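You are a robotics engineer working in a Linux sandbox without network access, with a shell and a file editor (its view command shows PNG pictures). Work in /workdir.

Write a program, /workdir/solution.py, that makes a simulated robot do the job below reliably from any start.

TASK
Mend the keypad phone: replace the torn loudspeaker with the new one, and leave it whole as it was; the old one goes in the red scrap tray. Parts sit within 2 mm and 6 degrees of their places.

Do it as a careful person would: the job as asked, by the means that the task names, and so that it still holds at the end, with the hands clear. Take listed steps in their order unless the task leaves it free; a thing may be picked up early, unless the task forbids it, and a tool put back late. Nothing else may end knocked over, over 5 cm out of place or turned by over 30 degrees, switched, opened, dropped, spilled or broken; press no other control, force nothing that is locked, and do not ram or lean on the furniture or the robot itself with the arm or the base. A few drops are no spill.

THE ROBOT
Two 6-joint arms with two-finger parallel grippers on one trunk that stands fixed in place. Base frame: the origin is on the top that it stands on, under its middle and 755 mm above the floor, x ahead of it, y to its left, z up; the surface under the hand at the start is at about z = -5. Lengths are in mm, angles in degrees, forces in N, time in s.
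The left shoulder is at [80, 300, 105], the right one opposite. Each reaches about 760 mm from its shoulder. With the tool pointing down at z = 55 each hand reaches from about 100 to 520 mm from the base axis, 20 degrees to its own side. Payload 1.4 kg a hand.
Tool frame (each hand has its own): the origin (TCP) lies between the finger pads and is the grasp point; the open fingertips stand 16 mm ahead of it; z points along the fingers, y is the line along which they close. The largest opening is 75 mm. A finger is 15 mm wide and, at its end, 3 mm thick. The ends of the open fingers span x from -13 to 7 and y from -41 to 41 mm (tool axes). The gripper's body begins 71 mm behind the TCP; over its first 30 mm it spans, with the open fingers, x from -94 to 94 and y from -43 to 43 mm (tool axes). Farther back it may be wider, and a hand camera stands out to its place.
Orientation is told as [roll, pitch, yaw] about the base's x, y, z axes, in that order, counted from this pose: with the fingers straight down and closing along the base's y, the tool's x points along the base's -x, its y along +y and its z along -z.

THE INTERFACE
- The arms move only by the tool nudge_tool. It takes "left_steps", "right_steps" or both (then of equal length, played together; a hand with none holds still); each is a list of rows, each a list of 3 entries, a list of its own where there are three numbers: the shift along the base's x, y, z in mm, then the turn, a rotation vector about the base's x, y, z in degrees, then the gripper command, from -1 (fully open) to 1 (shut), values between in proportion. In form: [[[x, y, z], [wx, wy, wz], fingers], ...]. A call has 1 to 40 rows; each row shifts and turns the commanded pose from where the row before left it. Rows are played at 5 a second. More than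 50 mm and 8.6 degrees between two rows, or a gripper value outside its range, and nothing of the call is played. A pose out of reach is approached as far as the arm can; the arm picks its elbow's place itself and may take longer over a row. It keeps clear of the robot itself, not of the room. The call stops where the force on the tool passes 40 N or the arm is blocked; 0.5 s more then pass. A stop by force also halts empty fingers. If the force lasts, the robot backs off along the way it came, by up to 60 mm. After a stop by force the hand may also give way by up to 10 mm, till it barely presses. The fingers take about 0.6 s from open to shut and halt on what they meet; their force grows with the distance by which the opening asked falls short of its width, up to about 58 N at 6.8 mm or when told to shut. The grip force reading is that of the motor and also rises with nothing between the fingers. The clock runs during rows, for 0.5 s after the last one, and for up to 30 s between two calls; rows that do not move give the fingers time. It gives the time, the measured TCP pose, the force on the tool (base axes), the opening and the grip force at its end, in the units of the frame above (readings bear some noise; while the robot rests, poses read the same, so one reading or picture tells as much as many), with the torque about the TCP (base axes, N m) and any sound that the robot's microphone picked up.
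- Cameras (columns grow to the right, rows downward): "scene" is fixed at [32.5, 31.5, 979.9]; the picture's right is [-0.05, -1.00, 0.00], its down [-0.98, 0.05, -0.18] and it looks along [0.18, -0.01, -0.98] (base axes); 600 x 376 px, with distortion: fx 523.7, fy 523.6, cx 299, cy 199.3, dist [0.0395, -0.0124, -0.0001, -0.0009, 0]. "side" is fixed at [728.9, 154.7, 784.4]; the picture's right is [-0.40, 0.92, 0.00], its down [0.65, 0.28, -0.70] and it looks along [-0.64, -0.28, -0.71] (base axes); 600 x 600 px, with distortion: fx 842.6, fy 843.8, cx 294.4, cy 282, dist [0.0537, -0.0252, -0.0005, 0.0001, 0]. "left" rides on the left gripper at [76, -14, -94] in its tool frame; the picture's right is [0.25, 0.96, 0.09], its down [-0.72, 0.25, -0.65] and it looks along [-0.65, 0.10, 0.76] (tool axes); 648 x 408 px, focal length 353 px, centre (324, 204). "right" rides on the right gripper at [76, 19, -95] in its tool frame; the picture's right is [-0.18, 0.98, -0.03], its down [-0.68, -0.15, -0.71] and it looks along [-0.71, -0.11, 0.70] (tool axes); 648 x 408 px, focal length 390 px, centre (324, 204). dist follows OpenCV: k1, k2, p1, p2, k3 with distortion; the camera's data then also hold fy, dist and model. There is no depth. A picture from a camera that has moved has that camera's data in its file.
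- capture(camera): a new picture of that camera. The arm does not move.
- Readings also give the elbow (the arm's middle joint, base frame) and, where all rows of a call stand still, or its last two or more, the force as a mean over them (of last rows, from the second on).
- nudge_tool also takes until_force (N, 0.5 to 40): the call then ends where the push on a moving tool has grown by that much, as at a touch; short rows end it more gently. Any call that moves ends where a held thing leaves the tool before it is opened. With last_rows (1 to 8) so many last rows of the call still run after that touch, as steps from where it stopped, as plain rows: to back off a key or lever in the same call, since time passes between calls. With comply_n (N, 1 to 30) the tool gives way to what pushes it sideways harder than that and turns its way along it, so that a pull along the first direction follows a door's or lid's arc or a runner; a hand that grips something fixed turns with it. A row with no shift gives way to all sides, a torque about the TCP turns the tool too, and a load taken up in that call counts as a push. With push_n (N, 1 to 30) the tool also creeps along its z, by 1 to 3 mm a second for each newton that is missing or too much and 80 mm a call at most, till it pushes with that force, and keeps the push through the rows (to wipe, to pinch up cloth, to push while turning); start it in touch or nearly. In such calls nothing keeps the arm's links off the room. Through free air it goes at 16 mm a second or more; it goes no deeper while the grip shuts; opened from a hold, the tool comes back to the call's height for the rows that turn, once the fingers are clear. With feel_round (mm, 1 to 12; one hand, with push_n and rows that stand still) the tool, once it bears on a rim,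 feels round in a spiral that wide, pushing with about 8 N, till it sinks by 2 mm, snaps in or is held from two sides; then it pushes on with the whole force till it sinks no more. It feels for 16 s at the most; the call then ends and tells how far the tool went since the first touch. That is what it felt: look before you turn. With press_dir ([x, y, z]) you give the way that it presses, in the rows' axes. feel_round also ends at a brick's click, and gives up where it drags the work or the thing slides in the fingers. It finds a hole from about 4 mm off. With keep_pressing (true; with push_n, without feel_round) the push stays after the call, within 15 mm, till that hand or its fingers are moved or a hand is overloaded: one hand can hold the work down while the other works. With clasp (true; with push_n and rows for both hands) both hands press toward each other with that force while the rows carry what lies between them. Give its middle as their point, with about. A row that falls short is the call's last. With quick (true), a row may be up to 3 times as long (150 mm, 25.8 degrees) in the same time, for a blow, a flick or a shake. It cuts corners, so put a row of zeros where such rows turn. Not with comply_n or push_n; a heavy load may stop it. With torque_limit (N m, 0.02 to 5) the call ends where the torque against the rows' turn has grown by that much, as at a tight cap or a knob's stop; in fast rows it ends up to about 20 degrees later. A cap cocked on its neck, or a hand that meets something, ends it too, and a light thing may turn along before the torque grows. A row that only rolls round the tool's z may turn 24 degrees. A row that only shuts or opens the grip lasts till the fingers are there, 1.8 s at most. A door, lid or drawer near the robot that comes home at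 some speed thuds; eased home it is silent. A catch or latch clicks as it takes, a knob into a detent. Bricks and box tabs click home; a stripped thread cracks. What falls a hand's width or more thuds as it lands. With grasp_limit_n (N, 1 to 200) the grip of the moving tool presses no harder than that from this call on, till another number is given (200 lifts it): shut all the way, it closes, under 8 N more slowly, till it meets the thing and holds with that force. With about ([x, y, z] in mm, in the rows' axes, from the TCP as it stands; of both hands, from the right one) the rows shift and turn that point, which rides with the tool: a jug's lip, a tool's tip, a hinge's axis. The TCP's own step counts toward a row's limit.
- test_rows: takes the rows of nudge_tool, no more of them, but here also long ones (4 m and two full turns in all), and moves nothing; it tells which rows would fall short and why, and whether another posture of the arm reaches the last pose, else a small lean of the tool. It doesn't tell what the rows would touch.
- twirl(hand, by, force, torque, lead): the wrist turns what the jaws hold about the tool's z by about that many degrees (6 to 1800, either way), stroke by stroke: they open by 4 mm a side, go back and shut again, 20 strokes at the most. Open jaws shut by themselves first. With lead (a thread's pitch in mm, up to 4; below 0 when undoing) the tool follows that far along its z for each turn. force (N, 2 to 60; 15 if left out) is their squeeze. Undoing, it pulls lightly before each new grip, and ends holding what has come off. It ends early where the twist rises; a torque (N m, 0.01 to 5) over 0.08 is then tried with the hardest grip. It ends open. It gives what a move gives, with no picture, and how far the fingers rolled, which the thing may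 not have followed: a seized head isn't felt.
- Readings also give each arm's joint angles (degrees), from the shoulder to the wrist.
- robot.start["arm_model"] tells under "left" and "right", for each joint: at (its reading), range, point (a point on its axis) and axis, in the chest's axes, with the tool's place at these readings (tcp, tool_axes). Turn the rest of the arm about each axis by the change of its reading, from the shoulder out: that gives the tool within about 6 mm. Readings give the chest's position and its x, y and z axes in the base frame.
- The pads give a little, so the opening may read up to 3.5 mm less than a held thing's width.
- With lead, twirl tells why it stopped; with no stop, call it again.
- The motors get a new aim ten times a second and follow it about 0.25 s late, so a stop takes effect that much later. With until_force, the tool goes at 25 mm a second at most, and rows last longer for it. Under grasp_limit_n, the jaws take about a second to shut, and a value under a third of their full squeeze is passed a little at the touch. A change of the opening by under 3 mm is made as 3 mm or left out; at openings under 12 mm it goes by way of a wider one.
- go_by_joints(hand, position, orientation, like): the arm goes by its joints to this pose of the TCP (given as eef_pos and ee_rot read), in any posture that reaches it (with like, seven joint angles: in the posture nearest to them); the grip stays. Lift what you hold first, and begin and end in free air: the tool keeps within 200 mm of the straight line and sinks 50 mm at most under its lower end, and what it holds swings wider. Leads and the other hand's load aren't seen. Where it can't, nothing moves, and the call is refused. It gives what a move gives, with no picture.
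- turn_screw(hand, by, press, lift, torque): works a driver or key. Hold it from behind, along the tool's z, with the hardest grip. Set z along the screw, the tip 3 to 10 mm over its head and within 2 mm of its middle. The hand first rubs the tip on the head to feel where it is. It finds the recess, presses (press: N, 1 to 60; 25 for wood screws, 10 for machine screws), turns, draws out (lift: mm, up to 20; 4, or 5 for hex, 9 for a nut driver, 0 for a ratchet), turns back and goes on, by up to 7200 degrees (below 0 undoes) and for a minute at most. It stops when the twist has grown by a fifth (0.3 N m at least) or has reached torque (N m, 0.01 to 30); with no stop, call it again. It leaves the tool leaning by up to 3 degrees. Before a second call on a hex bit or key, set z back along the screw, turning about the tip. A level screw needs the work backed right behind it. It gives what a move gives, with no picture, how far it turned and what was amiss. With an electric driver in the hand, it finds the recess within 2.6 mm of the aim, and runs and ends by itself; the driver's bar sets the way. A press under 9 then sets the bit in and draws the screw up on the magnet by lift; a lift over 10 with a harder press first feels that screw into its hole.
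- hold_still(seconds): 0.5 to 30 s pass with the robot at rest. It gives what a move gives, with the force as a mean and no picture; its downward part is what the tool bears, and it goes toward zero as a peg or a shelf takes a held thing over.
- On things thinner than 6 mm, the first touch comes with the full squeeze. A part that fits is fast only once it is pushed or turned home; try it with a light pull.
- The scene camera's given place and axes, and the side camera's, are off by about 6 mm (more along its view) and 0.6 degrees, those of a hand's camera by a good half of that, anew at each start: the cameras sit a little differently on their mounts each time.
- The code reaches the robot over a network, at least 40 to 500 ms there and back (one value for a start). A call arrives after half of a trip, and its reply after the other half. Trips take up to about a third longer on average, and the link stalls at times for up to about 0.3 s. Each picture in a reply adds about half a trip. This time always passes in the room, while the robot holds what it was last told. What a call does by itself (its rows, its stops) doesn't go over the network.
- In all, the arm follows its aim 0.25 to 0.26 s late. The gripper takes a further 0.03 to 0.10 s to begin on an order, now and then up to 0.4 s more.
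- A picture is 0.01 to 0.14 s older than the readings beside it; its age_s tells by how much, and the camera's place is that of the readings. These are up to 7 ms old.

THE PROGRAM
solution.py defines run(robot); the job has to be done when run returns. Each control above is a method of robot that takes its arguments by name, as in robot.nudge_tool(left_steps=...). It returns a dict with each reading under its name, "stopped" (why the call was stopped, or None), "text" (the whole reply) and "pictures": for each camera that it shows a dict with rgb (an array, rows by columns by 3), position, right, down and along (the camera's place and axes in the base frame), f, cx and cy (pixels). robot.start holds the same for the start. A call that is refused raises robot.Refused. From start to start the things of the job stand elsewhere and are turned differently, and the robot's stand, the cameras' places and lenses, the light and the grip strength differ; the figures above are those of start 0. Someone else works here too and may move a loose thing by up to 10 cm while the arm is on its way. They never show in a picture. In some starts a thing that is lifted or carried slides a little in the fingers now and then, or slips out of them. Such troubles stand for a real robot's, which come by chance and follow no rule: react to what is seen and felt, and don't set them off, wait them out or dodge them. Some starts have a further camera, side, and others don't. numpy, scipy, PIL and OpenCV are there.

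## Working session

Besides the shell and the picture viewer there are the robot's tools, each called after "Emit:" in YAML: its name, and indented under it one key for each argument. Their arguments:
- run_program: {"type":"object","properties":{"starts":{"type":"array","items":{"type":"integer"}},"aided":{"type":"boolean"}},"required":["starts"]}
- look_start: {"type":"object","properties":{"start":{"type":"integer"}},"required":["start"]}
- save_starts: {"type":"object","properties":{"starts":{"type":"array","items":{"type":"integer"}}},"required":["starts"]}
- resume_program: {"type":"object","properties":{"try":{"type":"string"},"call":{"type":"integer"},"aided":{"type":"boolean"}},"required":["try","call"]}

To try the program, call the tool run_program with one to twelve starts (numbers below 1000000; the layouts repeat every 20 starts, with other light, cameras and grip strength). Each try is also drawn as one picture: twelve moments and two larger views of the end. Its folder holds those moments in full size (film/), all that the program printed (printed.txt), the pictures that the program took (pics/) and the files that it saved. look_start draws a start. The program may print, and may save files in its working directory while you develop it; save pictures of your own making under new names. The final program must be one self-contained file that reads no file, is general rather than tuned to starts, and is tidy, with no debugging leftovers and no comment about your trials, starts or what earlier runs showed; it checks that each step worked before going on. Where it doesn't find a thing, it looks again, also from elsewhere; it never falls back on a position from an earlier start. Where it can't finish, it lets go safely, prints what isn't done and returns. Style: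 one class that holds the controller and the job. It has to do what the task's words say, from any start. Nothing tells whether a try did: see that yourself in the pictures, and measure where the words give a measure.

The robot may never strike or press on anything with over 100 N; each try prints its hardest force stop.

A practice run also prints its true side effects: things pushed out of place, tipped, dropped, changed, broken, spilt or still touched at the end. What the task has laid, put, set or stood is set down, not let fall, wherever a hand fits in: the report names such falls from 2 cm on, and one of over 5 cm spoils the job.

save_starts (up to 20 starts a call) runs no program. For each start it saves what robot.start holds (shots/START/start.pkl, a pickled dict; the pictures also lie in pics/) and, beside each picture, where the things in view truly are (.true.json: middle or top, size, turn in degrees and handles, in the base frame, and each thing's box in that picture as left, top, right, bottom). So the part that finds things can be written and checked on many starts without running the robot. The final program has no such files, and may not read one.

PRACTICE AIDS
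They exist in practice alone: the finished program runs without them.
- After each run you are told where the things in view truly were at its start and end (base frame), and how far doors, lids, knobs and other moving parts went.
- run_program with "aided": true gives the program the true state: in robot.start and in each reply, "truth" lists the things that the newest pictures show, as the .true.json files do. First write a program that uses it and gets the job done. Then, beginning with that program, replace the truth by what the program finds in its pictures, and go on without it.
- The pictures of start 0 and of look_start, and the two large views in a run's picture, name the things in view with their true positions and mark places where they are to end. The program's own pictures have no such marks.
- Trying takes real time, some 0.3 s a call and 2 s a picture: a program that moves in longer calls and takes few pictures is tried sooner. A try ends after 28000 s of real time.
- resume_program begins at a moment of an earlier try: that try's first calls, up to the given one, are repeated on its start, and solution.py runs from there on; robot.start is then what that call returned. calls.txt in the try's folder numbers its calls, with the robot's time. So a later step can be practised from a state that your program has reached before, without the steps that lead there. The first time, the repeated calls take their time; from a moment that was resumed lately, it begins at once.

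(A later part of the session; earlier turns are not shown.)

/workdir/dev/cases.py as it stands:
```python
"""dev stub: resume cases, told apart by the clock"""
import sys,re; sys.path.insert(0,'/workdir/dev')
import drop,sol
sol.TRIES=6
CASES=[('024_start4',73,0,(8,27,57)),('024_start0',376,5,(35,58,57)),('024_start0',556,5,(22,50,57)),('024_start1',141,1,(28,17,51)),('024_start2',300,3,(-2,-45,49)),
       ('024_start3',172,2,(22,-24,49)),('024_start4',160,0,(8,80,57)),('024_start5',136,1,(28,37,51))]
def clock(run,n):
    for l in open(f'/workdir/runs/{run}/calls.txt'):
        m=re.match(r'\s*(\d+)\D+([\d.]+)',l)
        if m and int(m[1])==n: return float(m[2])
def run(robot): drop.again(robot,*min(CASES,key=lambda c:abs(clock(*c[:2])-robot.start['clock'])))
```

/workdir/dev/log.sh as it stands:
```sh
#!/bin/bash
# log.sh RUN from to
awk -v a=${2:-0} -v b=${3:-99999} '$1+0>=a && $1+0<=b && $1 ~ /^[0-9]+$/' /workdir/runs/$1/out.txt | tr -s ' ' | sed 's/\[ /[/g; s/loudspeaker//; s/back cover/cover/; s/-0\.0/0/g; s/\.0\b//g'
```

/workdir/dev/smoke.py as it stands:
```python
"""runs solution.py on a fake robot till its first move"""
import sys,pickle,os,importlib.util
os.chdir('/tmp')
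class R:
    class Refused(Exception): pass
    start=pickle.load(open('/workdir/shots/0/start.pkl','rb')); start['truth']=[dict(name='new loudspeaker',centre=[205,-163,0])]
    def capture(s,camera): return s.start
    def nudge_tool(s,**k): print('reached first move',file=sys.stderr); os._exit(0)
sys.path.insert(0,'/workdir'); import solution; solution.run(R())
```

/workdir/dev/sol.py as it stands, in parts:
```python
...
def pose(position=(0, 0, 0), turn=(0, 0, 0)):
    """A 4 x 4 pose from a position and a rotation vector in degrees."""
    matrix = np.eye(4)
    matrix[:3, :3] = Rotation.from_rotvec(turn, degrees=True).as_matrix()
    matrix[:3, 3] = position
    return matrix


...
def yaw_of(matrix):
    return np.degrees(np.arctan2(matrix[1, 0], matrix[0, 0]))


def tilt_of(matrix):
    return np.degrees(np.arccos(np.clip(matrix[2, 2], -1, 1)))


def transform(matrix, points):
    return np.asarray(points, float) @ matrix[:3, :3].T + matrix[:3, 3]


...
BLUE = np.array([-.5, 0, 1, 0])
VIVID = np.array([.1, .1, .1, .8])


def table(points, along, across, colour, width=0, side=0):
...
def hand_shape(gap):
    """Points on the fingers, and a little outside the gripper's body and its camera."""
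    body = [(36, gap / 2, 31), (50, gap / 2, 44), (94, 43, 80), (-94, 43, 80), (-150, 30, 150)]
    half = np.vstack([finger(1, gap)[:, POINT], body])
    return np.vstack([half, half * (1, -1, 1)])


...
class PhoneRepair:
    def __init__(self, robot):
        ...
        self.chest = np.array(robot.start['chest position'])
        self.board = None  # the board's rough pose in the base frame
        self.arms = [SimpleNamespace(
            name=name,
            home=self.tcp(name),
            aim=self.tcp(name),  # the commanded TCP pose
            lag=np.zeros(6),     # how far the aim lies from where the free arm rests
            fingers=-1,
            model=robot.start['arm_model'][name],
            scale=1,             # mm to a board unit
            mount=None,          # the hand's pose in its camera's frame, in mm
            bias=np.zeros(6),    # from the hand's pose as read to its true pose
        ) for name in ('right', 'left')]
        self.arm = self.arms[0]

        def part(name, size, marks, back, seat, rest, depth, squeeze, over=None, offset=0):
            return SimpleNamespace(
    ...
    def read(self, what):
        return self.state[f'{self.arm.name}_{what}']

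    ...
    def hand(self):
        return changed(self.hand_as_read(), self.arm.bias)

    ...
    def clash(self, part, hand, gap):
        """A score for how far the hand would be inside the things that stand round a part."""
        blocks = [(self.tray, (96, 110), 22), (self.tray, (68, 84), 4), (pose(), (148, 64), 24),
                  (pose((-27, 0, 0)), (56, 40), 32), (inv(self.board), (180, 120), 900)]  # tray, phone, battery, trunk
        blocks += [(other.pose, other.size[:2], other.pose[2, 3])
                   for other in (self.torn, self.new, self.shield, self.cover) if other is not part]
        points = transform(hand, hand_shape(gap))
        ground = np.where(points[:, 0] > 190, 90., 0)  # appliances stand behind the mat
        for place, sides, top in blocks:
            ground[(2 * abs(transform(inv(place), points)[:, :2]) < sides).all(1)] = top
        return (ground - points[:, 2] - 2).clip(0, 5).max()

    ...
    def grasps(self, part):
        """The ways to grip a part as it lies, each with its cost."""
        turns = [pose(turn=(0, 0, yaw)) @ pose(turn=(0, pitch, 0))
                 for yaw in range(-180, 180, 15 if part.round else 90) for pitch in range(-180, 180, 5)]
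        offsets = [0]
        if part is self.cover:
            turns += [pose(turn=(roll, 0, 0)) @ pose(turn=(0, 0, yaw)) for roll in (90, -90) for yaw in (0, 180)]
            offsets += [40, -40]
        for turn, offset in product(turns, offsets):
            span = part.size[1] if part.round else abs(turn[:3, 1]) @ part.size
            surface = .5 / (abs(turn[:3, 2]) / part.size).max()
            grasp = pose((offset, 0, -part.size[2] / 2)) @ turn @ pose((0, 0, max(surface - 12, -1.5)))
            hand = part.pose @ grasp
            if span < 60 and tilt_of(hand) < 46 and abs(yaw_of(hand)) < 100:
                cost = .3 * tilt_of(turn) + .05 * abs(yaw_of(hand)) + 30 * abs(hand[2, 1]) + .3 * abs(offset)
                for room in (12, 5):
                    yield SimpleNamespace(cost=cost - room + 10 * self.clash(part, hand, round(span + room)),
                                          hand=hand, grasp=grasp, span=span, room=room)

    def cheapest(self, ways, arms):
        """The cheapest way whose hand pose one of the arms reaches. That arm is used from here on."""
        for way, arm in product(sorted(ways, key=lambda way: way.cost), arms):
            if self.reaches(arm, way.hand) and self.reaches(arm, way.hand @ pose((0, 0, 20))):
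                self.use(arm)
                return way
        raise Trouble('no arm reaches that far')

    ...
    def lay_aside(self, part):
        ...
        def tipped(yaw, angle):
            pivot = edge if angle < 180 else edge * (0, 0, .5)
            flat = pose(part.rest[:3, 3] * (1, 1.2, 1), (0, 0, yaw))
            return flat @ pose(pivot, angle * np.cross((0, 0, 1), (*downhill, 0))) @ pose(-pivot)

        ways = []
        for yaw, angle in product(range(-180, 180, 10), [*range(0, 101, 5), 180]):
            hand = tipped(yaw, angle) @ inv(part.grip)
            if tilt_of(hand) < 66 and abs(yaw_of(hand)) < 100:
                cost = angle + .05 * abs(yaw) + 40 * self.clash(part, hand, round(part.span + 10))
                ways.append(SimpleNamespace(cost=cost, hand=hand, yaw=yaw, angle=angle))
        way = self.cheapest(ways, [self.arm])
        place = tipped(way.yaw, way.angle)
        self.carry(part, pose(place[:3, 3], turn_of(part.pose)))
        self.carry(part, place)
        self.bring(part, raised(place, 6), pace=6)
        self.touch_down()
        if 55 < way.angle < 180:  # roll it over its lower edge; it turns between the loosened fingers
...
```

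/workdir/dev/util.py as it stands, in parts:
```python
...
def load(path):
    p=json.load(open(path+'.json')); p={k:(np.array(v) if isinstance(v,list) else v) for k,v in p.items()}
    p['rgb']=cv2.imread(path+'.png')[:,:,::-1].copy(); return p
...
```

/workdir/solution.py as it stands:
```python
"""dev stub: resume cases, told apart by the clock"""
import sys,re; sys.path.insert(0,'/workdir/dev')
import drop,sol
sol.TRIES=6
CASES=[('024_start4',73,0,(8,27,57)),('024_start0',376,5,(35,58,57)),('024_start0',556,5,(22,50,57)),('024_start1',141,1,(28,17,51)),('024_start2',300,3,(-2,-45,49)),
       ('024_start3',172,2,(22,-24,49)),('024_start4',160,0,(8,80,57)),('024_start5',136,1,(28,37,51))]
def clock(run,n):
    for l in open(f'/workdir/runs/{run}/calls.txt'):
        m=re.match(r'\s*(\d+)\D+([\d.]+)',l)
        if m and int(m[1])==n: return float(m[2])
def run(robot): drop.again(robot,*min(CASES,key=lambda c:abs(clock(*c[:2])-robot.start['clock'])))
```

```bash
cd /workdir/dev && bash log.sh 027_start4 82 150 | grep -v "> carry" | sed 's/dbias[^]]*]//' | cut -c1-170
```

```text
 82 look l hits 269 hand [-15.8 104.5 93.8 -33 -2.9 -0.2]  gap 75
 82 see cover 0.99 [6.3 52.9 26.7 -91 0.2 -0.5] inhand [18.3 -6.5 -85.4 -58 2.2 1.9]
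 82 > pick cover t=129.9
 82 > retrieve cover t=129.9
 82 way left {'cost': 15.5, 'hand': array([6.2, 45.8, 41.9, -1, -0.2, -0.4]), 'grasp': array([0, -15, -7.3, 90, 0, 0]), 'span': 14.6, 'room': 12}
 85 look l hits 244 hand [6.3 41.5 75.2 -3.1 1.9 -0.8]  gap 27.1
 87 look l hits 192 hand [6.9 45.2 60.4 -0.9 -0.2 -0.6]  gap 27.1
 92 look l hits 161 hand [6.4 45.9 41 -1.1 0 -0.6]  gap 14
 92 > let_go cover t=148.8
 92 > lay_aside cover t=148.8
 92 way left {'cost': 30, 'hand': array([52, 113.6, 23.8, 47, -55.9, -87.9]), 'yaw': -100, 'angle': 25}
 94 look l hits 190 hand [6.4 45.9 80.6 -0.9 0.2 -0.6]  gap 13.8
 97 look l hits 181 hand [69.3 108.4 84.3 -0.6 -0.6 -0.6]  gap 13.8
 99 look l hits 181 hand [69.5 108.9 83.8 -0.4 -0.7 -0.7]  gap 13.8
 101 look l hits 96 hand [52.2 108.5 65.6 43.9 -54.9 -86.4]  gap 13.8
 110 > release cover t=177.2
 115 > find cover t=183.8
 117 look l hits 156 hand [54.5 117 49.9 2.4 -2.1 -1.8]  gap 74.8
 117 see cover 0.93 [51.7 114.9 14.2 -1 1.2 -99.3] inhand [-4 -3.7 -35.5 -4.6 0.7 -97.5]
 117 > pick cover t=189.5
 117 > retrieve cover t=189.5
 117 way left {'cost': -7.2, 'hand': array([51.5, 115, 5.4, 1.2, 0.9, 80.7]), 'grasp': array([0, 0, -8.8, 0, 0, -180]), 'span': 54, 'room': 12}
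 122 look l hits 200 hand [51.1 117 43.1 1.3 0.7 81.3]  gap 66.7
 122 see cover 1.00 [51.6 114.8 14.7 -0.2 -0.7 -99.4] inhand [-2.2 -1.5 -28.4 1.2 2.6 179.3]
 125 look l hits 197 hand [52.1 114.4 24.1 -0.8 0.1 80.4]  gap 66.7
 125 see cover 0.99 [51.5 114.9 14.5 0 -0.7 -99.4] inhand [0.4 0.7 -9.6 0.2 0.1 -179.8]
 129 look l hits 166 hand [51.5 115 6.6 -0.4 0.2 80.7]  gap 54.3
 129 see cover 0.96 [51.6 114.9 14.5 0.4 -0.9 -99.4] inhand [-0.2 -0.1 8 -0.1 0.9 179.9]
 129 > let_go cover t=204.8
 129 > lay_aside cover t=204.8
 129 way left {'cost': 4, 'hand': array([59.1, 112.6, 6.6, 0.5, -0.5, -99.9]), 'yaw': 80, 'angle': 0}
 131 look l hits 176 hand [51.4 115.1 47.2 0 0.3 80.6]  gap 54.3
 131 see cover 0.97 [51.5 114.9 55.1 0 -0.4 -99.5] inhand [-0.2 -0.1 7.9 0 0.6 179.9]
 134 look l hits 175 hand [59.7 111.6 51.2 -0.8 -0.1 80.6]  gap 54.3
 134 see cover 0.96 [59.6 111.4 59.1 0.4 -1.2 -99.5] inhand [-0.2 -0.1 7.9 0 0.7 179.9]
 136 look l hits 177 hand [59.7 111.7 49.6 -0.8 -0.1 80.6]  gap 54.3
 136 see cover 0.97 [59.7 111.6 57.6 0.4 -1.2 -99.5] inhand [-0.2 -0.1 7.9 0 0.7 179.9]
 137 !! None ['left hand out of reach, approached as far as the arm can: row 3 (row 3: joint 6 at its end (1 is at the shoulder); short by 2 mm and 5 degrees)'] F [1, -0.
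 137 > find cover t=214.6
 142 look l hits 179 hand [58.9 111.2 75.3 -0.5 0 1]  gap 75
 142 see cover 0.93 [65.1 111.3 14.1 -0.8 1.3 -96.9] inhand [6.2 0.6 -61.1 -0.4 1.7 -97.8]
 142 > pick cover t=223.6
 142 > retrieve cover t=223.6
 142 way left {'cost': -7.2, 'hand': array([64.9, 111.4, 5.3, 1.2, 0.8, 83.1]), 'grasp': array([0, 0, -8.8, 0, 0, -180]), 'span': 54, 'room': 12}
 146 look l hits 210 hand [63.5 112.1 45.3 1 0.3 82.9]  gap 66.9
 146 see cover 1.00 [64.9 111.2 14.7 -0.2 -0.5 -97] inhand [-0.8 -2 -30.6 -1.2 -1.7 -179.9]
 148 look l hits 187 hand [64.8 111 25.2 -0.3 -0.1 83.1]  gap 66.9
 148 see cover 1.00 [64.9 111.3 14.5 0 -0.6 -97] inhand [0.4 0 -10.7 0.4 0.2 179.8]
```

```bash
cd /workdir/dev && python - <<'E'
import pickle
print(pickle.load(open('/workdir/shots/0/start.pkl','rb'))['arm_model']['left']['range'])
s=open('tail.py').read()
s=s.replace("""            if span < 60 and tilt_of(hand) < 46 and abs(yaw_of(hand)) < 100:
                cost = .3 * tilt_of(turn) + .05 * abs(yaw_of(hand)) + 30 * abs(hand[2, 1]) + .3 * abs(offset)
""","""            if span < 60 and tilt_of(hand) < 46 and abs(yaw_of(hand)) < 130:
                cost = (.3 * tilt_of(turn) + .05 * abs(yaw_of(hand)) + 30 * abs(hand[2, 1]) + .3 * abs(offset)
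                        + 10 * (turn[0, 0] < 0 and not part.round))
""")
s=s.replace("""            if tilt_of(hand) < 66 and abs(yaw_of(hand)) < 100:
""","""            if tilt_of(hand) < 66 and abs(yaw_of(hand)) < 130 and abs(yaw_of(hand) - yaw_of(self.hand())) < 160:
""")
open('tail.py','w').write(s)
E
cat head.py tail.py > sol.py; bash log.sh 024_start4 150 162 | cut -c1-100 | head; sed -i "s/'024_start4',160,0,(8,80,57)/'024_start4',160,0,(8,60,57)/" cases.py; cp cases.py ../solution.py; python smoke.py 2>&1 | tail -1
```

```text
[[-148.0, 173.0], [-88.0, 118.0], [0.0, 0.0], [2.0, 175.0], [-88.0, 88.0], [2.0, 178.0], [-118.0, 118.0]]
 150 > find cover t=247.6
 152 look l hits 184 hand [3.8 82 50.9 0.1 -0.3 0.2] dbias [1 0.1 -0.4 0.1 -0.2 0.1] gap 75
 152 see cover 0.56 None 
 152 see cover 0.53 None 
 155 look l hits 223 hand [-24.8 79.7 89.2 -0.3 -0.2 0] dbias [-1 -1.1 -0.3 -0.2 0.3 0.1] gap 75
 155 see cover 0.60 None 
 155 see cover 0.60 [6 81.5 18 0.4 1.8 -0.4] inhand [30.7 2.3 -71.3 0.8 2 -0.4]
 155 > pick cover t=256.3
 160 look l hits 158 hand [7.1 82.8 25.2 0.1 -0.2 -0.5] dbias [0.5 1.9 0.4 0.2 -0.1 0] gap 66.9
 160 see cover 0.54 None 
reached first move
```

Emit:
resume_program:
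  try: "024_start4"
  call: 160
  aided: true

```text
start 4: the program ran to its end; ended at 443 s after 115 calls; force stops 0; side effects: none; picture: runs/028_start4/film.png
truly, at the start (base frame, mm): new loudspeaker middle [225.0, -93.0, 15.0], turned -82.0 degrees; phone body middle [251.0, 50.0, 25.0], turned -82.0 degrees; back cover middle [251.0, 50.0, 34.0], turned -82.0 degrees; red scrap tray top [328.0, -78.0, 8.0], turned -82.0 degrees; print key middle [518.0, 233.0, 80.0], slid to -0.0 (shut 0.0, open 2.0); sponge middle [293.0, -219.0, 13.0]; parcel scale tare button middle [531.0, -264.0, 16.0], slid to -0.0 (shut 0.0, open 2.0); label printer middle [533.0, 263.0, 38.0], turned -83.0 degrees; label printer lid middle [582.0, 269.0, 83.0], turned to -0.0 degrees (shut 0.0, open 105.0); empty yellow-topped sleeve middle [246.0, 334.0, -1.0]; label roll middle [582.0, 269.0, 44.0], turned -83.0 degrees; parcel scale middle [598.0, -187.0, 6.0], turned -74.0 degrees; scrap tray middle [328.0, -78.0, 15.0], turned -82.0 degrees; bare phone case middle [201.0, 445.0, 3.0], turned -74.0 degrees; curing lamp drawer middle [533.0, 82.0, 11.0], slid to 0.0 (shut 0.0, open 175.0); curing lamp start key middle [508.0, 47.0, 60.0], slid to -0.0 (shut 0.0, open 2.0)
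truly, at the end (base frame, mm): new loudspeaker middle [225.0, -93.0, 15.0], turned -82.0 degrees; phone battery middle [224.0, 46.0, 32.0], turned -82.0 degrees; phone body middle [251.0, 50.0, 25.0], turned -82.0 degrees; speaker shield middle [282.0, 54.0, 33.0], turned -82.0 degrees; back cover middle [297.0, 153.0, 11.0], turned -82.0 degrees; red scrap tray top [328.0, -78.0, 8.0], turned -82.0 degrees; repair board middle [293.0, 56.0, 11.0], turned -82.0 degrees; sponge middle [293.0, -219.0, 13.0]; parcel scale tare button middle [531.0, -264.0, 16.0], slid to -0.0 (shut 0.0, open 2.0); empty yellow-topped sleeve middle [246.0, 334.0, -1.0]; curing lamp start key middle [508.0, 47.0, 60.0], slid to -0.0 (shut 0.0, open 2.0); scrap tray middle [328.0, -78.0, 15.0], turned -82.0 degrees; parcel scale middle [598.0, -187.0, 6.0], turned -74.0 degrees; curing lamp drawer middle [533.0, 82.0, 11.0], slid to 0.0 (shut 0.0, open 175.0); label printer middle [533.0, 263.0, 38.0], turned -83.0 degrees; curing lamp middle [569.0, 86.0, 28.0], turned -83.0 degrees
truly, parts that move: print key slides from 0 (shut) to 2 (open) mm: -0 at the start, -0 to -0 on the way, -0 at the end; parcel scale tare button slides from 0 (shut) to 2 (open) mm: -0 at the start, -0 to -0 on the way, -0 at the end; label printer lid turns from 0 (shut) to 105 (open) degrees: -0 at the start, -0 to -0 on the way, -0 at the end; curing lamp drawer slides from 0 (shut) to 175 (open) mm: 0 at the start, 0 to 0 on the way, 0 at the end; curing lamp start key slides from 0 (shut) to 2 (open) mm: -0 at the start, -0 to -0 on the way, -0 at the end
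Trying again: the back cover has moved.
Trying again: the back cover lay awkwardly.
Trying again: the back cover lay awkwardly.
step done 
calls 275 looks 24 sim 442.3 real 216 clicks 0
```

Emit:
resume_program:
  try: "024_start5"
  call: 136
  aided: true

```text
start 5: the program ran to its end; ended at 370 s after 224 calls; force stops 0; side effects: none; picture: runs/029_start5/film.png
truly, at the start (base frame, mm): new loudspeaker middle [197.0, -198.0, 9.0], turned -96.0 degrees; phone body middle [257.0, -70.0, 20.0], turned -96.0 degrees; back cover middle [257.0, -70.0, 27.0], turned -96.0 degrees; red scrap tray top [299.0, -209.0, 2.0], turned -96.0 degrees; bare phone case middle [318.0, 339.0, -2.0], turned -92.0 degrees; empty yellow-topped sleeve middle [328.0, 212.0, -6.0]; parcel scale tare button middle [495.0, -369.0, 11.0], slid to -0.0 (shut 0.0, open 2.0); scrap tray middle [299.0, -209.0, 9.0], turned -96.0 degrees; sealer time dial middle [442.0, 446.0, 26.0], turned to -45.0 degrees (shut -45.0, open 45.0); sponge middle [249.0, -337.0, 8.0]; bare phone case middle [296.0, 441.0, -2.0], turned -96.0 degrees; curing lamp start key middle [518.0, -127.0, 55.0], slid to -0.0 (shut 0.0, open 2.0); parcel scale middle [589.0, -328.0, 1.0], turned -99.0 degrees; sealer arm middle [598.0, 429.0, 144.0], turned to -20.0 degrees (shut -20.0, open 0.0); heat sealer middle [599.0, 341.0, 50.0], turned -96.0 degrees; bare phone case middle [338.0, 528.0, -2.0], turned -93.0 degrees
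truly, at the end (base frame, mm): new loudspeaker middle [197.0, -198.0, 9.0], turned -96.0 degrees; phone battery middle [230.0, -67.0, 26.0], turned -96.0 degrees; phone body middle [257.0, -70.0, 20.0], turned -96.0 degrees; speaker shield middle [228.0, 40.0, 3.0], turned -96.0 degrees; back cover middle [326.0, 18.0, 5.0], turned -96.0 degrees; torn loudspeaker middle [279.0, -72.0, 26.0], turned -96.0 degrees; red scrap tray top [299.0, -209.0, 2.0], turned -96.0 degrees; repair board middle [299.0, -74.0, 5.0], turned -96.0 degrees; parcel scale tare button middle [495.0, -369.0, 11.0], slid to -0.0 (shut 0.0, open 2.0); scrap tray middle [299.0, -209.0, 9.0], turned -96.0 degrees; sponge middle [249.0, -337.0, 8.0]; empty yellow-topped sleeve middle [328.0, 212.0, -6.0]; curing lamp start key middle [518.0, -127.0, 55.0], slid to -0.0 (shut 0.0, open 2.0); parcel scale middle [589.0, -328.0, 1.0], turned -99.0 degrees; curing lamp drawer middle [551.0, -99.0, 5.0], slid to 0.0 (shut 0.0, open 175.0); curing lamp middle [586.0, -103.0, 23.0], turned -96.0 degrees
truly, parts that move: parcel scale tare button slides from 0 (shut) to 2 (open) mm: -0 at the start, -0 to -0 on the way, -0 at the end; sealer time dial turns from -45 (shut) to 45 (open) degrees: -45 at the start, -45 to -45 on the way, -45 at the end; curing lamp start key slides from 0 (shut) to 2 (open) mm: -0 at the start, -0 to -0 on the way, -0 at the end; sealer arm turns from -20 (shut) to 0 (open) degrees: -20 at the start, -20 to -20 on the way, -20 at the end; print key slides from 0 (shut) to 2 (open) mm: -0 at the start, -0 to -0 on the way, -0 at the end; curing lamp drawer slides from 0 (shut) to 175 (open) mm: 0 at the start, 0 to 0 on the way, 0 at the end; label printer lid turns from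 0 (shut) to 105 (open) degrees: -0 at the start, -0 to -0 on the way, -0 at the end
Trying again: the shield lay awkwardly.
Trying again: the shield lay awkwardly.
Trying again: the shield lay awkwardly.
Giving up the shield does not go to its place 
calls 360 looks 48 sim 370.3 real 276 clicks 0
```

Emit:
resume_program:
  try: "024_start1"
  call: 141
  aided: true

```text
start 1: the program ran to its end; ended at 504 s after 222 calls; force stops 0; side effects: none; picture: runs/030_start1/film.png
truly, at the start (base frame, mm): new loudspeaker middle [231.0, -162.0, 13.0], turned -87.0 degrees; phone body middle [267.0, -34.0, 22.0], turned -87.0 degrees; back cover middle [267.0, -34.0, 30.0], turned -87.0 degrees; red scrap tray top [327.0, -157.0, 6.0], turned -87.0 degrees; sponge middle [299.0, -281.0, 13.0]; empty yellow-topped sleeve middle [293.0, 274.0, -2.0]; scrap tray middle [327.0, -157.0, 13.0], turned -87.0 degrees; parcel scale tare button middle [544.0, -226.0, 15.0], slid to -0.0 (shut 0.0, open 2.0); bare phone case middle [276.0, 395.0, 2.0], turned -86.0 degrees; print key middle [556.0, 153.0, 79.0], slid to -0.0 (shut 0.0, open 2.0); label printer middle [574.0, 182.0, 37.0], turned -87.0 degrees; sealer time dial middle [369.0, 523.0, 30.0], turned to -45.0 degrees (shut -45.0, open 45.0); label printer lid middle [623.0, 184.0, 83.0], turned to -0.0 degrees (shut 0.0, open 105.0); bare phone case middle [251.0, 490.0, 2.0], turned -88.0 degrees; sealer arm middle [526.0, 530.0, 148.0], turned to -20.0 degrees (shut -20.0, open 0.0); heat sealer middle [541.0, 443.0, 54.0], turned -87.0 degrees
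truly, at the end (base frame, mm): new loudspeaker middle [231.0, -162.0, 13.0], turned -87.0 degrees; phone battery middle [242.0, -36.0, 28.0], turned -87.0 degrees; phone body middle [267.0, -34.0, 22.0], turned -87.0 degrees; speaker shield middle [227.0, 61.0, 7.0], turned -87.0 degrees; back cover middle [318.0, 58.0, 9.0], turned -88.0 degrees; torn loudspeaker middle [288.0, -33.0, 28.0], turned -87.0 degrees; red scrap tray top [327.0, -157.0, 6.0], turned -87.0 degrees; repair board middle [306.0, -32.0, 9.0], turned -87.0 degrees; sponge middle [299.0, -281.0, 13.0]; scrap tray middle [327.0, -157.0, 13.0], turned -87.0 degrees; parcel scale tare button middle [544.0, -226.0, 15.0], slid to -0.0 (shut 0.0, open 2.0); empty yellow-topped sleeve middle [293.0, 274.0, -2.0]; parcel scale middle [640.0, -192.0, 5.0], turned -103.0 degrees; curing lamp start key middle [533.0, -32.0, 59.0], slid to -0.0 (shut 0.0, open 2.0); print key middle [556.0, 153.0, 79.0], slid to -0.0 (shut 0.0, open 2.0); curing lamp drawer middle [561.0, 1.0, 10.0], slid to 0.0 (shut 0.0, open 175.0)
truly, parts that move: parcel scale tare button slides from 0 (shut) to 2 (open) mm: -0 at the start, -0 to -0 on the way, -0 at the end; print key slides from 0 (shut) to 2 (open) mm: -0 at the start, -0 to -0 on the way, -0 at the end; sealer time dial turns from -45 (shut) to 45 (open) degrees: -45 at the start, -45 to -45 on the way, -45 at the end; label printer lid turns from 0 (shut) to 105 (open) degrees: -0 at the start, -0 to -0 on the way, -0 at the end; sealer arm turns from -20 (shut) to 0 (open) degrees: -20 at the start, -20 to -20 on the way, -20 at the end; curing lamp start key slides from 0 (shut) to 2 (open) mm: -0 at the start, -0 to -0 on the way, -0 at the end; curing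 lamp drawer slides from 0 (shut) to 175 (open) mm: 0 at the start, 0 to 0 on the way, 0 at the end
Trying again: the shield lay awkwardly.
Trying again: the shield lay awkwardly.
Trying again: the shield lay awkwardly.
Giving up the shield does not go to its place 
calls 363 looks 48 sim 503.8 real 371 clicks 0
```

```bash
cd /workdir/dev && cat > ways.sh <<'E'
#!/bin/bash
# ways.sh RUN from: the finds, ways and troubles of a run
awk -v a=${2:-0} '($1+0>=a || $1 !~ /^[0-9]+$/)' /workdir/runs/$1/out.txt | tr -s ' ' | awk '/> pick/{print last} /see /{last=$0} /way |!!|^[A-Z]|DROP/{print}' | sed "s/\[ /[/g; s/loudspeaker//; s/back cover/cover/; s/-0\.0/0/g; s/ inhand.*//; s/array//g; s/[(),'{}:]//g; s/\([0-9]\)\.[0-9]\b/\1/g; s/Trying again//" | cut -c1-150
E
bash ways.sh 029_start5 | head -12; bash ways.sh 030_start1 | head -20;  bash ways.sh 028_start4 | head -20
```

```text
 140 see shield 0.96 [28 44 20 -36 -0 0]
 141 way left cost -7 hand [28 40 15 -28 -28 -86] grasp [0 0 -6 0 0 -90] span 50 room 12
 the shield lay awkwardly.
 159 way left cost 0 hand [-39 105 3 -0 -1 -89] yaw 0 angle 0
 182 see shield 1.00 [-36 107 8 -0 -0 0]
 182 way left cost -8 hand [-36 107 2 -0 9 0] grasp [-0 0 -6 0 10 0] span 44 room 12
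 the shield lay awkwardly.
 197 way left cost 0 hand [-39 105 1 0 10 0] yaw 0 angle 0
 218 see shield 1.00 [-38 104 8 -0 -0 -0]
 218 way left cost -8 hand [-38 104 2 -0 9 -0] grasp [-0 0 -6 0 10 0] span 44 room 12
 the shield lay awkwardly.
 231 way left cost 0 hand [-38 105 1 0 10 0] yaw 0 angle 0
 146 see shield 0.88 [18 62 9 -150 0 0]
 146 way left cost 35 hand [18 61 13 -32 -31 -86] grasp [0 -1 -4 83 83 -58] span 50 room 12
 the shield lay awkwardly.
 162 way left cost 67 hand [-48 94 21 -21 46 46] yaw 140 angle 60
 186 see shield 0.92 [-35 105 6 -3 -0 133]
 186 way left cost -8 hand [-35 105 0 -2 -2 43] grasp [0 0 -6 0 0 -90] span 50 room 12
 the shield lay awkwardly.
 200 way left cost 0 hand [-39 104 1 0 0 -89] yaw 0 angle 0
 223 see shield 1.00 [-39 106 8 -0 -0 -0]
 223 way left cost -10 hand [-39 106 2 0 4 -0] grasp [-0 0 -6 0 5 0] span 44 room 12
 the shield lay awkwardly.
 235 way left cost 0 hand [-39 105 1 0 5 0] yaw 0 angle 0
 256 see shield 1.00 [-38 106 8 -0 -0 0]
 256 way left cost -10 hand [-38 106 2 -0 4 0] grasp [-0 0 -6 0 5 0] span 44 room 12
 the shield lay awkwardly.
 269 way left cost 0 hand [-38 105 1 -0 4 0] yaw 0 angle 0
 291 see shield 1.00 [-37 107 8 0 -0 0]
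 291 way left cost -10 hand [-37 107 2 0 4 0] grasp [-0 0 -6 0 5 0] span 44 room 12
 the shield lay awkwardly.
 304 way left cost 0 hand [-38 105 1 0 4 0] yaw 0 angle 0
 164 see cover 0.61 [6 82 14 0 -0 -0]
 the cover has moved.
 175 see cover 1.00 [6 81 0 -179 0 0]
 175 way left cost 30 hand [7 81 6 0 -39 -0] grasp [1 0 -6 169 0 -61] span 54 room 12
 the cover lay awkwardly.
 189 way left cost 79 hand [57 57 62 -50 50 78] yaw -90 angle 75
 216 see cover 0.96 [62 108 14 -1 1 -89]
 216 way left cost -6 hand [62 108 5 -1 1 -89] grasp [0 0 -8 0 0 0] span 54 room 12
 the cover lay awkwardly.
 228 way left cost 0 hand [59 112 5 -0 0 0] yaw 0 angle 0
 250 see cover 1.00 [59 113 14 0 0 0]
```

```bash
cd /workdir/dev && python - <<'E'
s=open('tail.py').read()
s=s.replace("""        blocks = [(self.tray, (96, 110), 22), (self.tray, (68, 84), 4), (pose(), (148, 64), 24),
                  (pose((-27, 0, 0)), (56, 40), 32), (inv(self.board), (180, 120), 900)]  # tray, phone, battery, trunk
""","""        blocks = [(self.tray, (96, 110), 22), (self.tray, (68, 84), 4),     # the tray's rim and floor
                  (pose(), (148, 64), 24), (pose((-27, 0, 0)), (56, 40), 32)]  # the phone and its battery
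""")
s=s.replace('''        for way, arm in product(sorted(ways, key=lambda way: way.cost), arms):
''','''        def cost(way):
            near_trunk = norm(transform(self.board @ way.hand, CAMERA_STALK)[:2]) < 100
            return way.cost + 30 * near_trunk

        for way, arm in product(sorted(ways, key=cost), arms):
''')
open('tail.py','w').write(s)
s=open('head.py').read()
s=s.replace("(-94, 43, 80), (-150, 30, 150)]","(-94, 43, 80), CAMERA_STALK + (0, 30, 0)]")
s=s.replace("""VIVID = np.array([.1, .1, .1, .8])
""","""VIVID = np.array([.1, .1, .1, .8])
CAMERA_STALK = np.array([-150, 0, 150])  # in the hand's frame
""")
open('head.py','w').write(s)
E
cat head.py tail.py > sol.py; python smoke.py 2>&1 | tail -1
```

```text
reached first move
```

Emit:
resume_program:
  try: "024_start0"
  call: 556
  aided: true

```text
start 0: the program ran to its end; ended at 620 s after 85 calls; force stops 0; side effects: none; picture: runs/031_start0/film.png
truly, at the start (base frame, mm): new loudspeaker middle [205.0, -163.0, 11.0], turned -94.0 degrees; phone body middle [257.0, -40.0, 21.0], turned -94.0 degrees; back cover middle [257.0, -40.0, 28.0], turned -94.0 degrees; red scrap tray top [301.0, -170.0, 5.0], turned -94.0 degrees; parcel scale tare button middle [475.0, -275.0, 14.0], slid to -0.0 (shut 0.0, open 2.0); bare phone case middle [332.0, 355.0, 1.0], turned -90.0 degrees; empty yellow-topped sleeve middle [316.0, 244.0, -4.0]; sponge middle [256.0, -308.0, 11.0]; scrap tray middle [301.0, -170.0, 12.0], turned -94.0 degrees; sealer time dial middle [421.0, 482.0, 29.0], turned to -45.0 degrees (shut -45.0, open 45.0); parcel scale middle [575.0, -295.0, 4.0], turned -134.0 degrees; bare phone case middle [308.0, 465.0, 1.0], turned -96.0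 degrees; curing lamp start key middle [518.0, -89.0, 58.0], slid to -0.0 (shut 0.0, open 2.0); sealer arm middle [579.0, 470.0, 147.0], turned to -20.0 degrees (shut -20.0, open 0.0); heat sealer middle [583.0, 382.0, 52.0], turned -94.0 degrees; print key middle [563.0, 93.0, 78.0], slid to -0.0 (shut 0.0, open 2.0)
truly, at the end (base frame, mm): new loudspeaker middle [279.0, -42.0, 26.0], turned -94.0 degrees; phone body middle [258.0, -41.0, 21.0], turned -94.0 degrees; back cover middle [258.0, -41.0, 28.0], turned -94.0 degrees; torn loudspeaker middle [304.0, -172.0, 8.0], turned -94.0 degrees; red scrap tray top [301.0, -170.0, 5.0], turned -94.0 degrees; repair board middle [297.0, -44.0, 7.0], turned -94.0 degrees; parcel scale tare button middle [475.0, -275.0, 14.0], slid to -0.0 (shut 0.0, open 2.0); scrap tray middle [301.0, -170.0, 12.0], turned -94.0 degrees; sponge middle [256.0, -308.0, 11.0]; parcel scale middle [575.0, -295.0, 4.0], turned -134.0 degrees; curing lamp start key middle [518.0, -89.0, 58.0], slid to -0.0 (shut 0.0, open 2.0); curing lamp drawer middle [550.0, -59.0, 8.0], slid to 0.0 (shut 0.0, open 175.0); empty yellow-topped sleeve middle [316.0, 244.0, -4.0]; curing lamp middle [585.0, -62.0, 26.0], turned -94.0 degrees; print key middle [563.0, 93.0, 78.0], slid to -0.0 (shut 0.0, open 2.0); curing lamp plug middle [747.0, -143.0, 85.0], turned -94.0 degrees
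truly, parts that move: parcel scale tare button slides from 0 (shut) to 2 (open) mm: -0 at the start, -0 to -0 on the way, -0 at the end; sealer time dial turns from -45 (shut) to 45 (open) degrees: -45 at the start, -45 to -45 on the way, -45 at the end; curing lamp start key slides from 0 (shut) to 2 (open) mm: -0 at the start, -0 to -0 on the way, -0 at the end; sealer arm turns from -20 (shut) to 0 (open) degrees: -20 at the start, -20 to -20 on the way, -20 at the end; print key slides from 0 (shut) to 2 (open) mm: -0 at the start, -0 to -0 on the way, -0 at the end; label printer lid turns from 0 (shut) to 105 (open) degrees: -0 at the start, -0 to -0 on the way, -0 at the end; curing lamp drawer slides from 0 (shut) to 175 (open) mm: 0 at the start, 0 to 0 on the way, 0 at the end
Trying again: the back cover lay awkwardly.
step done 
calls 641 looks 19 sim 620.4 real 120 clicks 1
```

Emit:
resume_program:
  try: "024_start2"
  call: 300
  aided: true

```text
start 2: the program ran to its end; ended at 513 s after 83 calls; force stops 0; side effects: none; picture: runs/032_start2/film.png
truly, at the start (base frame, mm): new loudspeaker middle [211.0, -200.0, 11.0], turned -86.0 degrees; phone body middle [250.0, -50.0, 22.0], turned -86.0 degrees; back cover middle [250.0, -50.0, 31.0], turned -86.0 degrees; red scrap tray top [322.0, -191.0, 3.0], turned -86.0 degrees; sponge middle [294.0, -315.0, 8.0]; scrap tray middle [322.0, -191.0, 10.0], turned -86.0 degrees; empty yellow-topped sleeve middle [272.0, 240.0, -6.0]; parcel scale tare button middle [547.0, -274.0, 11.0], slid to -0.0 (shut 0.0, open 2.0); bare phone case middle [237.0, 348.0, -2.0], turned -86.0 degrees; sealer time dial middle [341.0, 491.0, 26.0], turned to -45.0 degrees (shut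 -45.0, open 45.0); print key middle [539.0, 127.0, 75.0], slid to -0.0 (shut 0.0, open 2.0); sealer arm middle [498.0, 503.0, 144.0], turned to -20.0 degrees (shut -20.0, open 0.0); label printer middle [556.0, 156.0, 33.0], turned -86.0 degrees; heat sealer middle [515.0, 416.0, 50.0], turned -86.0 degrees; label printer lid middle [604.0, 160.0, 78.0], turned to -0.0 degrees (shut 0.0, open 105.0); bare phone case middle [231.0, 458.0, -2.0], turned -88.0 degrees
truly, at the end (base frame, mm): new loudspeaker middle [273.0, -49.0, 29.0], turned -86.0 degrees; phone battery middle [220.0, -52.0, 29.0], turned -86.0 degrees; phone body middle [250.0, -50.0, 22.0], turned -86.0 degrees; speaker shield middle [201.0, 42.0, 4.0], turned -86.0 degrees; back cover middle [307.0, 57.0, 6.0], turned -86.0 degrees; torn loudspeaker middle [321.0, -192.0, 6.0], turned -55.0 degrees; red scrap tray top [322.0, -191.0, 3.0], turned -86.0 degrees; repair board middle [295.0, -47.0, 6.0], turned -86.0 degrees; scrap tray middle [322.0, -191.0, 10.0], turned -86.0 degrees; empty yellow-topped sleeve middle [272.0, 240.0, -6.0]; bare phone case middle [237.0, 348.0, -2.0], turned -86.0 degrees; sealer time dial middle [341.0, 491.0, 26.0], turned to -45.0 degrees (shut -45.0, open 45.0); print key middle [539.0, 127.0, 75.0], slid to -0.0 (shut 0.0, open 2.0); sealer arm middle [498.0, 503.0, 144.0], turned to -20.0 degrees (shut -20.0, open 0.0); label printer middle [556.0, 156.0, 33.0], turned -86.0 degrees; heat sealer middle [515.0, 416.0, 50.0], turned -86.0 degrees
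truly, parts that move: parcel scale tare button slides from 0 (shut) to 2 (open) mm: -0 at the start, -0 to -0 on the way, -0 at the end; sealer time dial turns from -45 (shut) to 45 (open) degrees: -45 at the start, -45 to -45 on the way, -45 at the end; print key slides from 0 (shut) to 2 (open) mm: -0 at the start, -0 to -0 on the way, -0 at the end; sealer arm turns from -20 (shut) to 0 (open) degrees: -20 at the start, -20 to -20 on the way, -20 at the end; label printer lid turns from 0 (shut) to 105 (open) degrees: -0 at the start, -0 to -0 on the way, -0 at the end; curing lamp start key slides from 0 (shut) to 2 (open) mm: -0 at the start, -0 to -0 on the way, -0 at the end; curing lamp drawer slides from 0 (shut) to 175 (open) mm: 0 at the start, 0 to 0 on the way, 0 at the end
Trying again: the new loudspeaker lay awkwardly.
step done 
calls 383 looks 20 sim 512.3 real 126 clicks 0
```

Emit:
resume_program:
  try: "024_start3"
  call: 172
  aided: true

```text
start 3: the program ran to its end; ended at 373 s after 117 calls; force stops 0; side effects: none; picture: runs/033_start3/film.png
truly, at the start (base frame, mm): new loudspeaker middle [219.0, -122.0, 8.0], turned -83.0 degrees; phone body middle [246.0, 11.0, 17.0], turned -83.0 degrees; back cover middle [246.0, 11.0, 25.0], turned -83.0 degrees; red scrap tray top [316.0, -110.0, 1.0], turned -83.0 degrees; print key middle [522.0, 225.0, 74.0], slid to -0.0 (shut 0.0, open 2.0); sponge middle [298.0, -228.0, 7.0]; label printer middle [538.0, 255.0, 32.0], turned -83.0 degrees; empty yellow-topped sleeve middle [251.0, 326.0, -7.0]; label printer lid middle [586.0, 261.0, 77.0], turned to -0.0 degrees (shut 0.0, open 105.0); label roll middle [586.0, 261.0, 38.0], turned -83.0 degrees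; parcel scale tare button middle [548.0, -192.0, 10.0], slid to -0.0 (shut 0.0, open 2.0); scrap tray middle [316.0, -110.0, 8.0], turned -83.0 degrees; curing lamp drawer middle [538.0, 73.0, 4.0], slid to 0.0 (shut 0.0, open 175.0); curing lamp start key middle [513.0, 38.0, 54.0], slid to -0.0 (shut 0.0, open 2.0); curing lamp middle [573.0, 78.0, 22.0], turned -83.0 degrees; label printer cord middle [673.0, 307.0, 7.0]
truly, at the end (base frame, mm): new loudspeaker middle [219.0, -122.0, 8.0], turned -83.0 degrees; phone battery middle [221.0, 7.0, 24.0], turned -83.0 degrees; phone body middle [246.0, 11.0, 17.0], turned -83.0 degrees; speaker shield middle [198.0, 89.0, 1.0], turned -83.0 degrees; back cover middle [293.0, 105.0, 4.0], turned -83.0 degrees; torn loudspeaker middle [317.0, -111.0, 4.0], turned -46.0 degrees; red scrap tray top [317.0, -110.0, 1.0], turned -84.0 degrees; scrap tray middle [317.0, -110.0, 8.0], turned -84.0 degrees; sponge middle [298.0, -228.0, 7.0]; print key middle [522.0, 225.0, 74.0], slid to -0.0 (shut 0.0, open 2.0); label printer middle [538.0, 255.0, 32.0], turned -83.0 degrees; empty yellow-topped sleeve middle [251.0, 326.0, -7.0]; label printer lid middle [586.0, 261.0, 77.0], turned to -0.0 degrees (shut 0.0, open 105.0); repair board middle [286.0, 16.0, 3.0], turned -83.0 degrees; label roll middle [586.0, 261.0, 38.0], turned -83.0 degrees; parcel scale tare button middle [548.0, -192.0, 10.0], slid to -0.0 (shut 0.0, open 2.0)
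truly, parts that move: print key slides from 0 (shut) to 2 (open) mm: -0 at the start, -0 to -0 on the way, -0 at the end; label printer lid turns from 0 (shut) to 105 (open) degrees: -0 at the start, -0 to -0 on the way, -0 at the end; parcel scale tare button slides from 0 (shut) to 2 (open) mm: -0 at the start, -0 to -0 on the way, -0 at the end; curing lamp drawer slides from 0 (shut) to 175 (open) mm: 0 at the start, 0 to 0 on the way, 0 at the end; curing lamp start key slides from 0 (shut) to 2 (open) mm: -0 at the start, -0 to -0 on the way, -0 at the end
Trying again: the torn loudspeaker slipped from the fingers.
Trying again: the torn loudspeaker lay awkwardly.
step done 
calls 289 looks 26 sim 372.3 real 236 clicks 0
```

```bash
cd /workdir/dev; ls ../runs | tail -5; bash ways.sh 033_start3 | head -20; bash ways.sh 032_start2 | head; bash ways.sh 031_start0 | head
```

```text
029_start5
030_start1
031_start0
032_start2
033_start3
 179 see torn  1.00 [14 -58 8 1 -2 0]
 179 way right cost -7 hand [14 -58 3 2 -1 -60] grasp [0 0 -5 0 0 -60] span 24 room 12
 the torn  slipped from the fingers.
 209 see torn  1.00 [9 -59 10 0 -0 -0]
 209 way right cost -8 hand [9 -59 5 0 -0 -60] grasp [0 0 -5 0 0 -60] span 24 room 12
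 the torn  lay awkwardly.
 222 way right cost 0 hand [-45 -76 3 0 1 -60] yaw 0 angle 0
 244 see torn  0.98 [-46 -75 9 -0 -0 0]
 304 see new  1.00 [-2 -47 6 0 0 0]
 304 way right cost -8 hand [-2 -47 1 0 0 -75] grasp [0 0 -5 0 0 -75] span 24 room 12
 the new  lay awkwardly.
 316 way right cost 0 hand [-45 -77 2 0 -0 -75] yaw 0 angle 0
 338 see new  0.99 [-43 -77 6 0 0 0]
 560 see cover 0.86 [22 55 24 -27 1 -4]
 561 way left cost 1 hand [22 51 16 -27 1 -4] grasp [0 0 -8 0 0 0] span 54 room 12
 the cover lay awkwardly.
 576 way left cost 0 hand [58 113 6 0 1 -3] yaw 0 angle 0
 580 !! stopped in row 7 left hand the held thing left the tool; the commanded pose is now the measured one [stopped in row 7 left hand the held thing
 585 see cover 1.00 [37 70 13 1 -0 -0]
 631 !! None [heard snap] F [-2 1 12] lag [2 8 -31]
```

```bash
cd /workdir/dev && bash log.sh 033_start3 179 290 | grep -E "see|look" | sed 's/dbias[^]]*]//' | cut -c1-120 | head -44; bash log.sh 031_start0 574 581 | sed 's/dbias[^]]*]//' | cut -c1-140
```

```text
 179 look r hits 205 hand [19.5 -23.5 71.3 0.3 -0.7 -0.1]  gap 74.4
 179 see torn  1.00 [14.6 -58.7 8.8 1.2 -2.3 0] inhand [-5.6 -35.6 -62.3 0.8 -1.6 0.1]
 184 look r hits 170 hand [12.6 -58.6 38.5 2.6 -1.2 -59.7]  gap 35.6
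 184 see torn  1.00 [15.4 -58.2 8 -1.5 -1.6 0] inhand [1.2 1.1 -30.6 -3.1 -1 59.8]
 187 look r hits 167 hand [17.1 -59.1 21.8 -0.4 -2.4 -60.2]  gap 35.6
 187 see torn  1.00 [15.3 -57.5 8.6 -1.5 -0.7 0] inhand [-2.7 -0.9 -13.1 -0.6 0.9 60.1]
 202 look r hits 192 hand [12.5 -56.9 6.9 -1 -0.8 -59.8]  gap 0
 209 look r hits 200 hand [11 -56.1 49.7 0 -0.1 0.1]  gap 74.4
 209 see torn  1.00 [9.7 -59.3 10.2 0.2 -0.4 -0.1] inhand [-1.4 -3.2 -39.5 0.3 -0.3 -0.2]
 213 look r hits 162 hand [7.2 -59.1 40.4 0.2 0 -59.6]  gap 35.6
 213 see torn  1.00 [11.4 -58.4 8.4 -1.1 -1.4 0] inhand [1.5 3.9 -32 -0.4 -1.8 59.6]
 216 look r hits 155 hand [11.5 -58.9 21.6 0 -2 -60.1]  gap 35.6
 216 see torn  1.00 [11.3 -58 8.6 -1.4 -0.5 0] inhand [-1.3 0.1 -13 -1 0.8 60.2]
 222 look r hits 175 hand [11.3 -57.5 3.6 -1.1 -1.3 -60]  gap 21.6
 222 see torn  0.79 [12.1 -58.7 6.8 -2.1 -1.4 0.1] inhand [1.5 0.1 3.2 0 -1.1 60.2]
 225 look r hits 182 hand [11.7 -57.3 46.4 -1.3 -1.2 -60]  gap 21.6
 227 look r hits 132 hand [-43.7 -78.2 46.9 -1.3 -1.2 -60.2]  gap 21.6
 227 see torn  0.81 [-42.7 -80.7 48.4 -2.2 -1.3 0] inhand [2.7 -0.4 1.5 0.1 -1.1 60.2]
 229 look r hits 133 hand [-43.8 -78.3 46.9 -1.4 -1.2 -60.2]  gap 21.6
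 229 see torn  0.88 [-42.2 -82 46.7 -3.8 -1.9 0] inhand [4 -0.5 -0.3 -1.1 -2.5 60.2]
 231 look r hits 136 hand [-47 -72.6 51.7 1.1 2.2 -59.8]  gap 21.6
 231 see torn  0.83 [-45.7 -75.6 52.2 1.5 -0.5 0.4] inhand [3.2 -0.4 0.7 0.5 -1.9 60.2]
 244 look r hits 219 hand [-47.9 -78 52.9 0.4 -0.7 -0.8]  gap 75.2
 244 see torn  0.98 [-46.5 -75.4 9.5 -0.3 -0.3 0] inhand [0.8 2.3 -43.4 -0.7 0.4 0.8]
 249 look r hits 172 hand [-45.3 -75.2 15 -0.1 0 0]  gap 33.2
 249 see torn  0.94 [-45.9 -75.4 8 -0.1 -0.9 0] inhand [-0.6 -0.2 -7 0 -0.9 0]
 253 look r hits 155 hand [-46.2 -76.1 0.7 -0.1 0 0]  gap 21.6
 253 see torn  0.81 [-44.9 -76 6.3 0 -2.1 0] inhand [1.4 0.1 5.5 0.1 -2.1 0]
 256 look r hits 275 hand [-45.8 -75.7 44.6 0.2 -0.2 0.1]  gap 21.6
 256 see torn  0.92 [-43.2 -75.8 48.4 -0.5 -3.4 0.1] inhand [2.6 -0.1 3.8 -0.6 -3.3 0]
 258 look r hits 141 hand [23.7 -122.7 47.7 1.4 2.5 -0.4]  gap 21.6
 259 look r hits 141 hand [23.7 -122.7 47.8 1.4 2.5 -0.4]  gap 21.6
 261 look r hits 140 hand [23.6 -122.8 47.2 1.4 2.6 -0.4]  gap 21.6
 263 look r hits 75 hand [58.6 -133 45.3 1 2.9 0]  gap 21.6
 276 look r hits 67 hand [55.2 -136.8 51.1 0.1 0 0]  gap 75.2
 281 look r hits 127 hand [28.6 -136 77.5 -0.1 0.1 0.1]  gap 75.2
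 283 look r hits 98 hand [37.4 -67.2 77.3 -24.9 -12.5 -3.9]  gap 75.2
 285 look r hits 211 hand [35.2 -175.6 81.9 36 0.3 -0.2]  gap 75.2
 287 look r hits 93 hand [90 -92.5 77 -0.2 0 0.2]  gap 75.2
 289 look r hits 56 hand [90.1 -181.2 74.6 -0.2 0.3 0]  gap 75.2
 289 see torn  0.88 [58.7 -136.5 9.5 1 -0.4 0.1] inhand [-31 44.9 -65.1 1.1 -0.7 0.1]
 576 look l hits 70 hand [22 50.3 17.8 -26.7 1.3 -4]  gap 50.7
 576 see cover 0.96 [22.8 53.7 25.2 -27 0.4 -0.4] inhand [0.5 -0.3 8.2 -0.4 -1.7 3.2]
 576 > let_go cover t=557.3
 576 > lay_aside cover t=557.3
 576 way left {'cost': 0, 'hand': array([58.3, 113.2, 6.4, 0.4, 1.7, -3.2]), 'yaw': 0, 'angle': 0}
 576 > carry cover t=557.3
 579 look l hits 92 hand [20.6 49.1 58.4 -26.3 1.3 -4.3]  gap 50.7
 579 see cover 0.95 [21.4 52.5 65.8 -27.2 0 -0.8] inhand [0.5 -0.2 8.1 -0.8 -2.1 3]
 580 !! stopped in row 7 (left hand): the held thing left the tool; the commanded pose is now the measured one ['stopped in row 7 (left hand
 580 > find cover t=563.4
```

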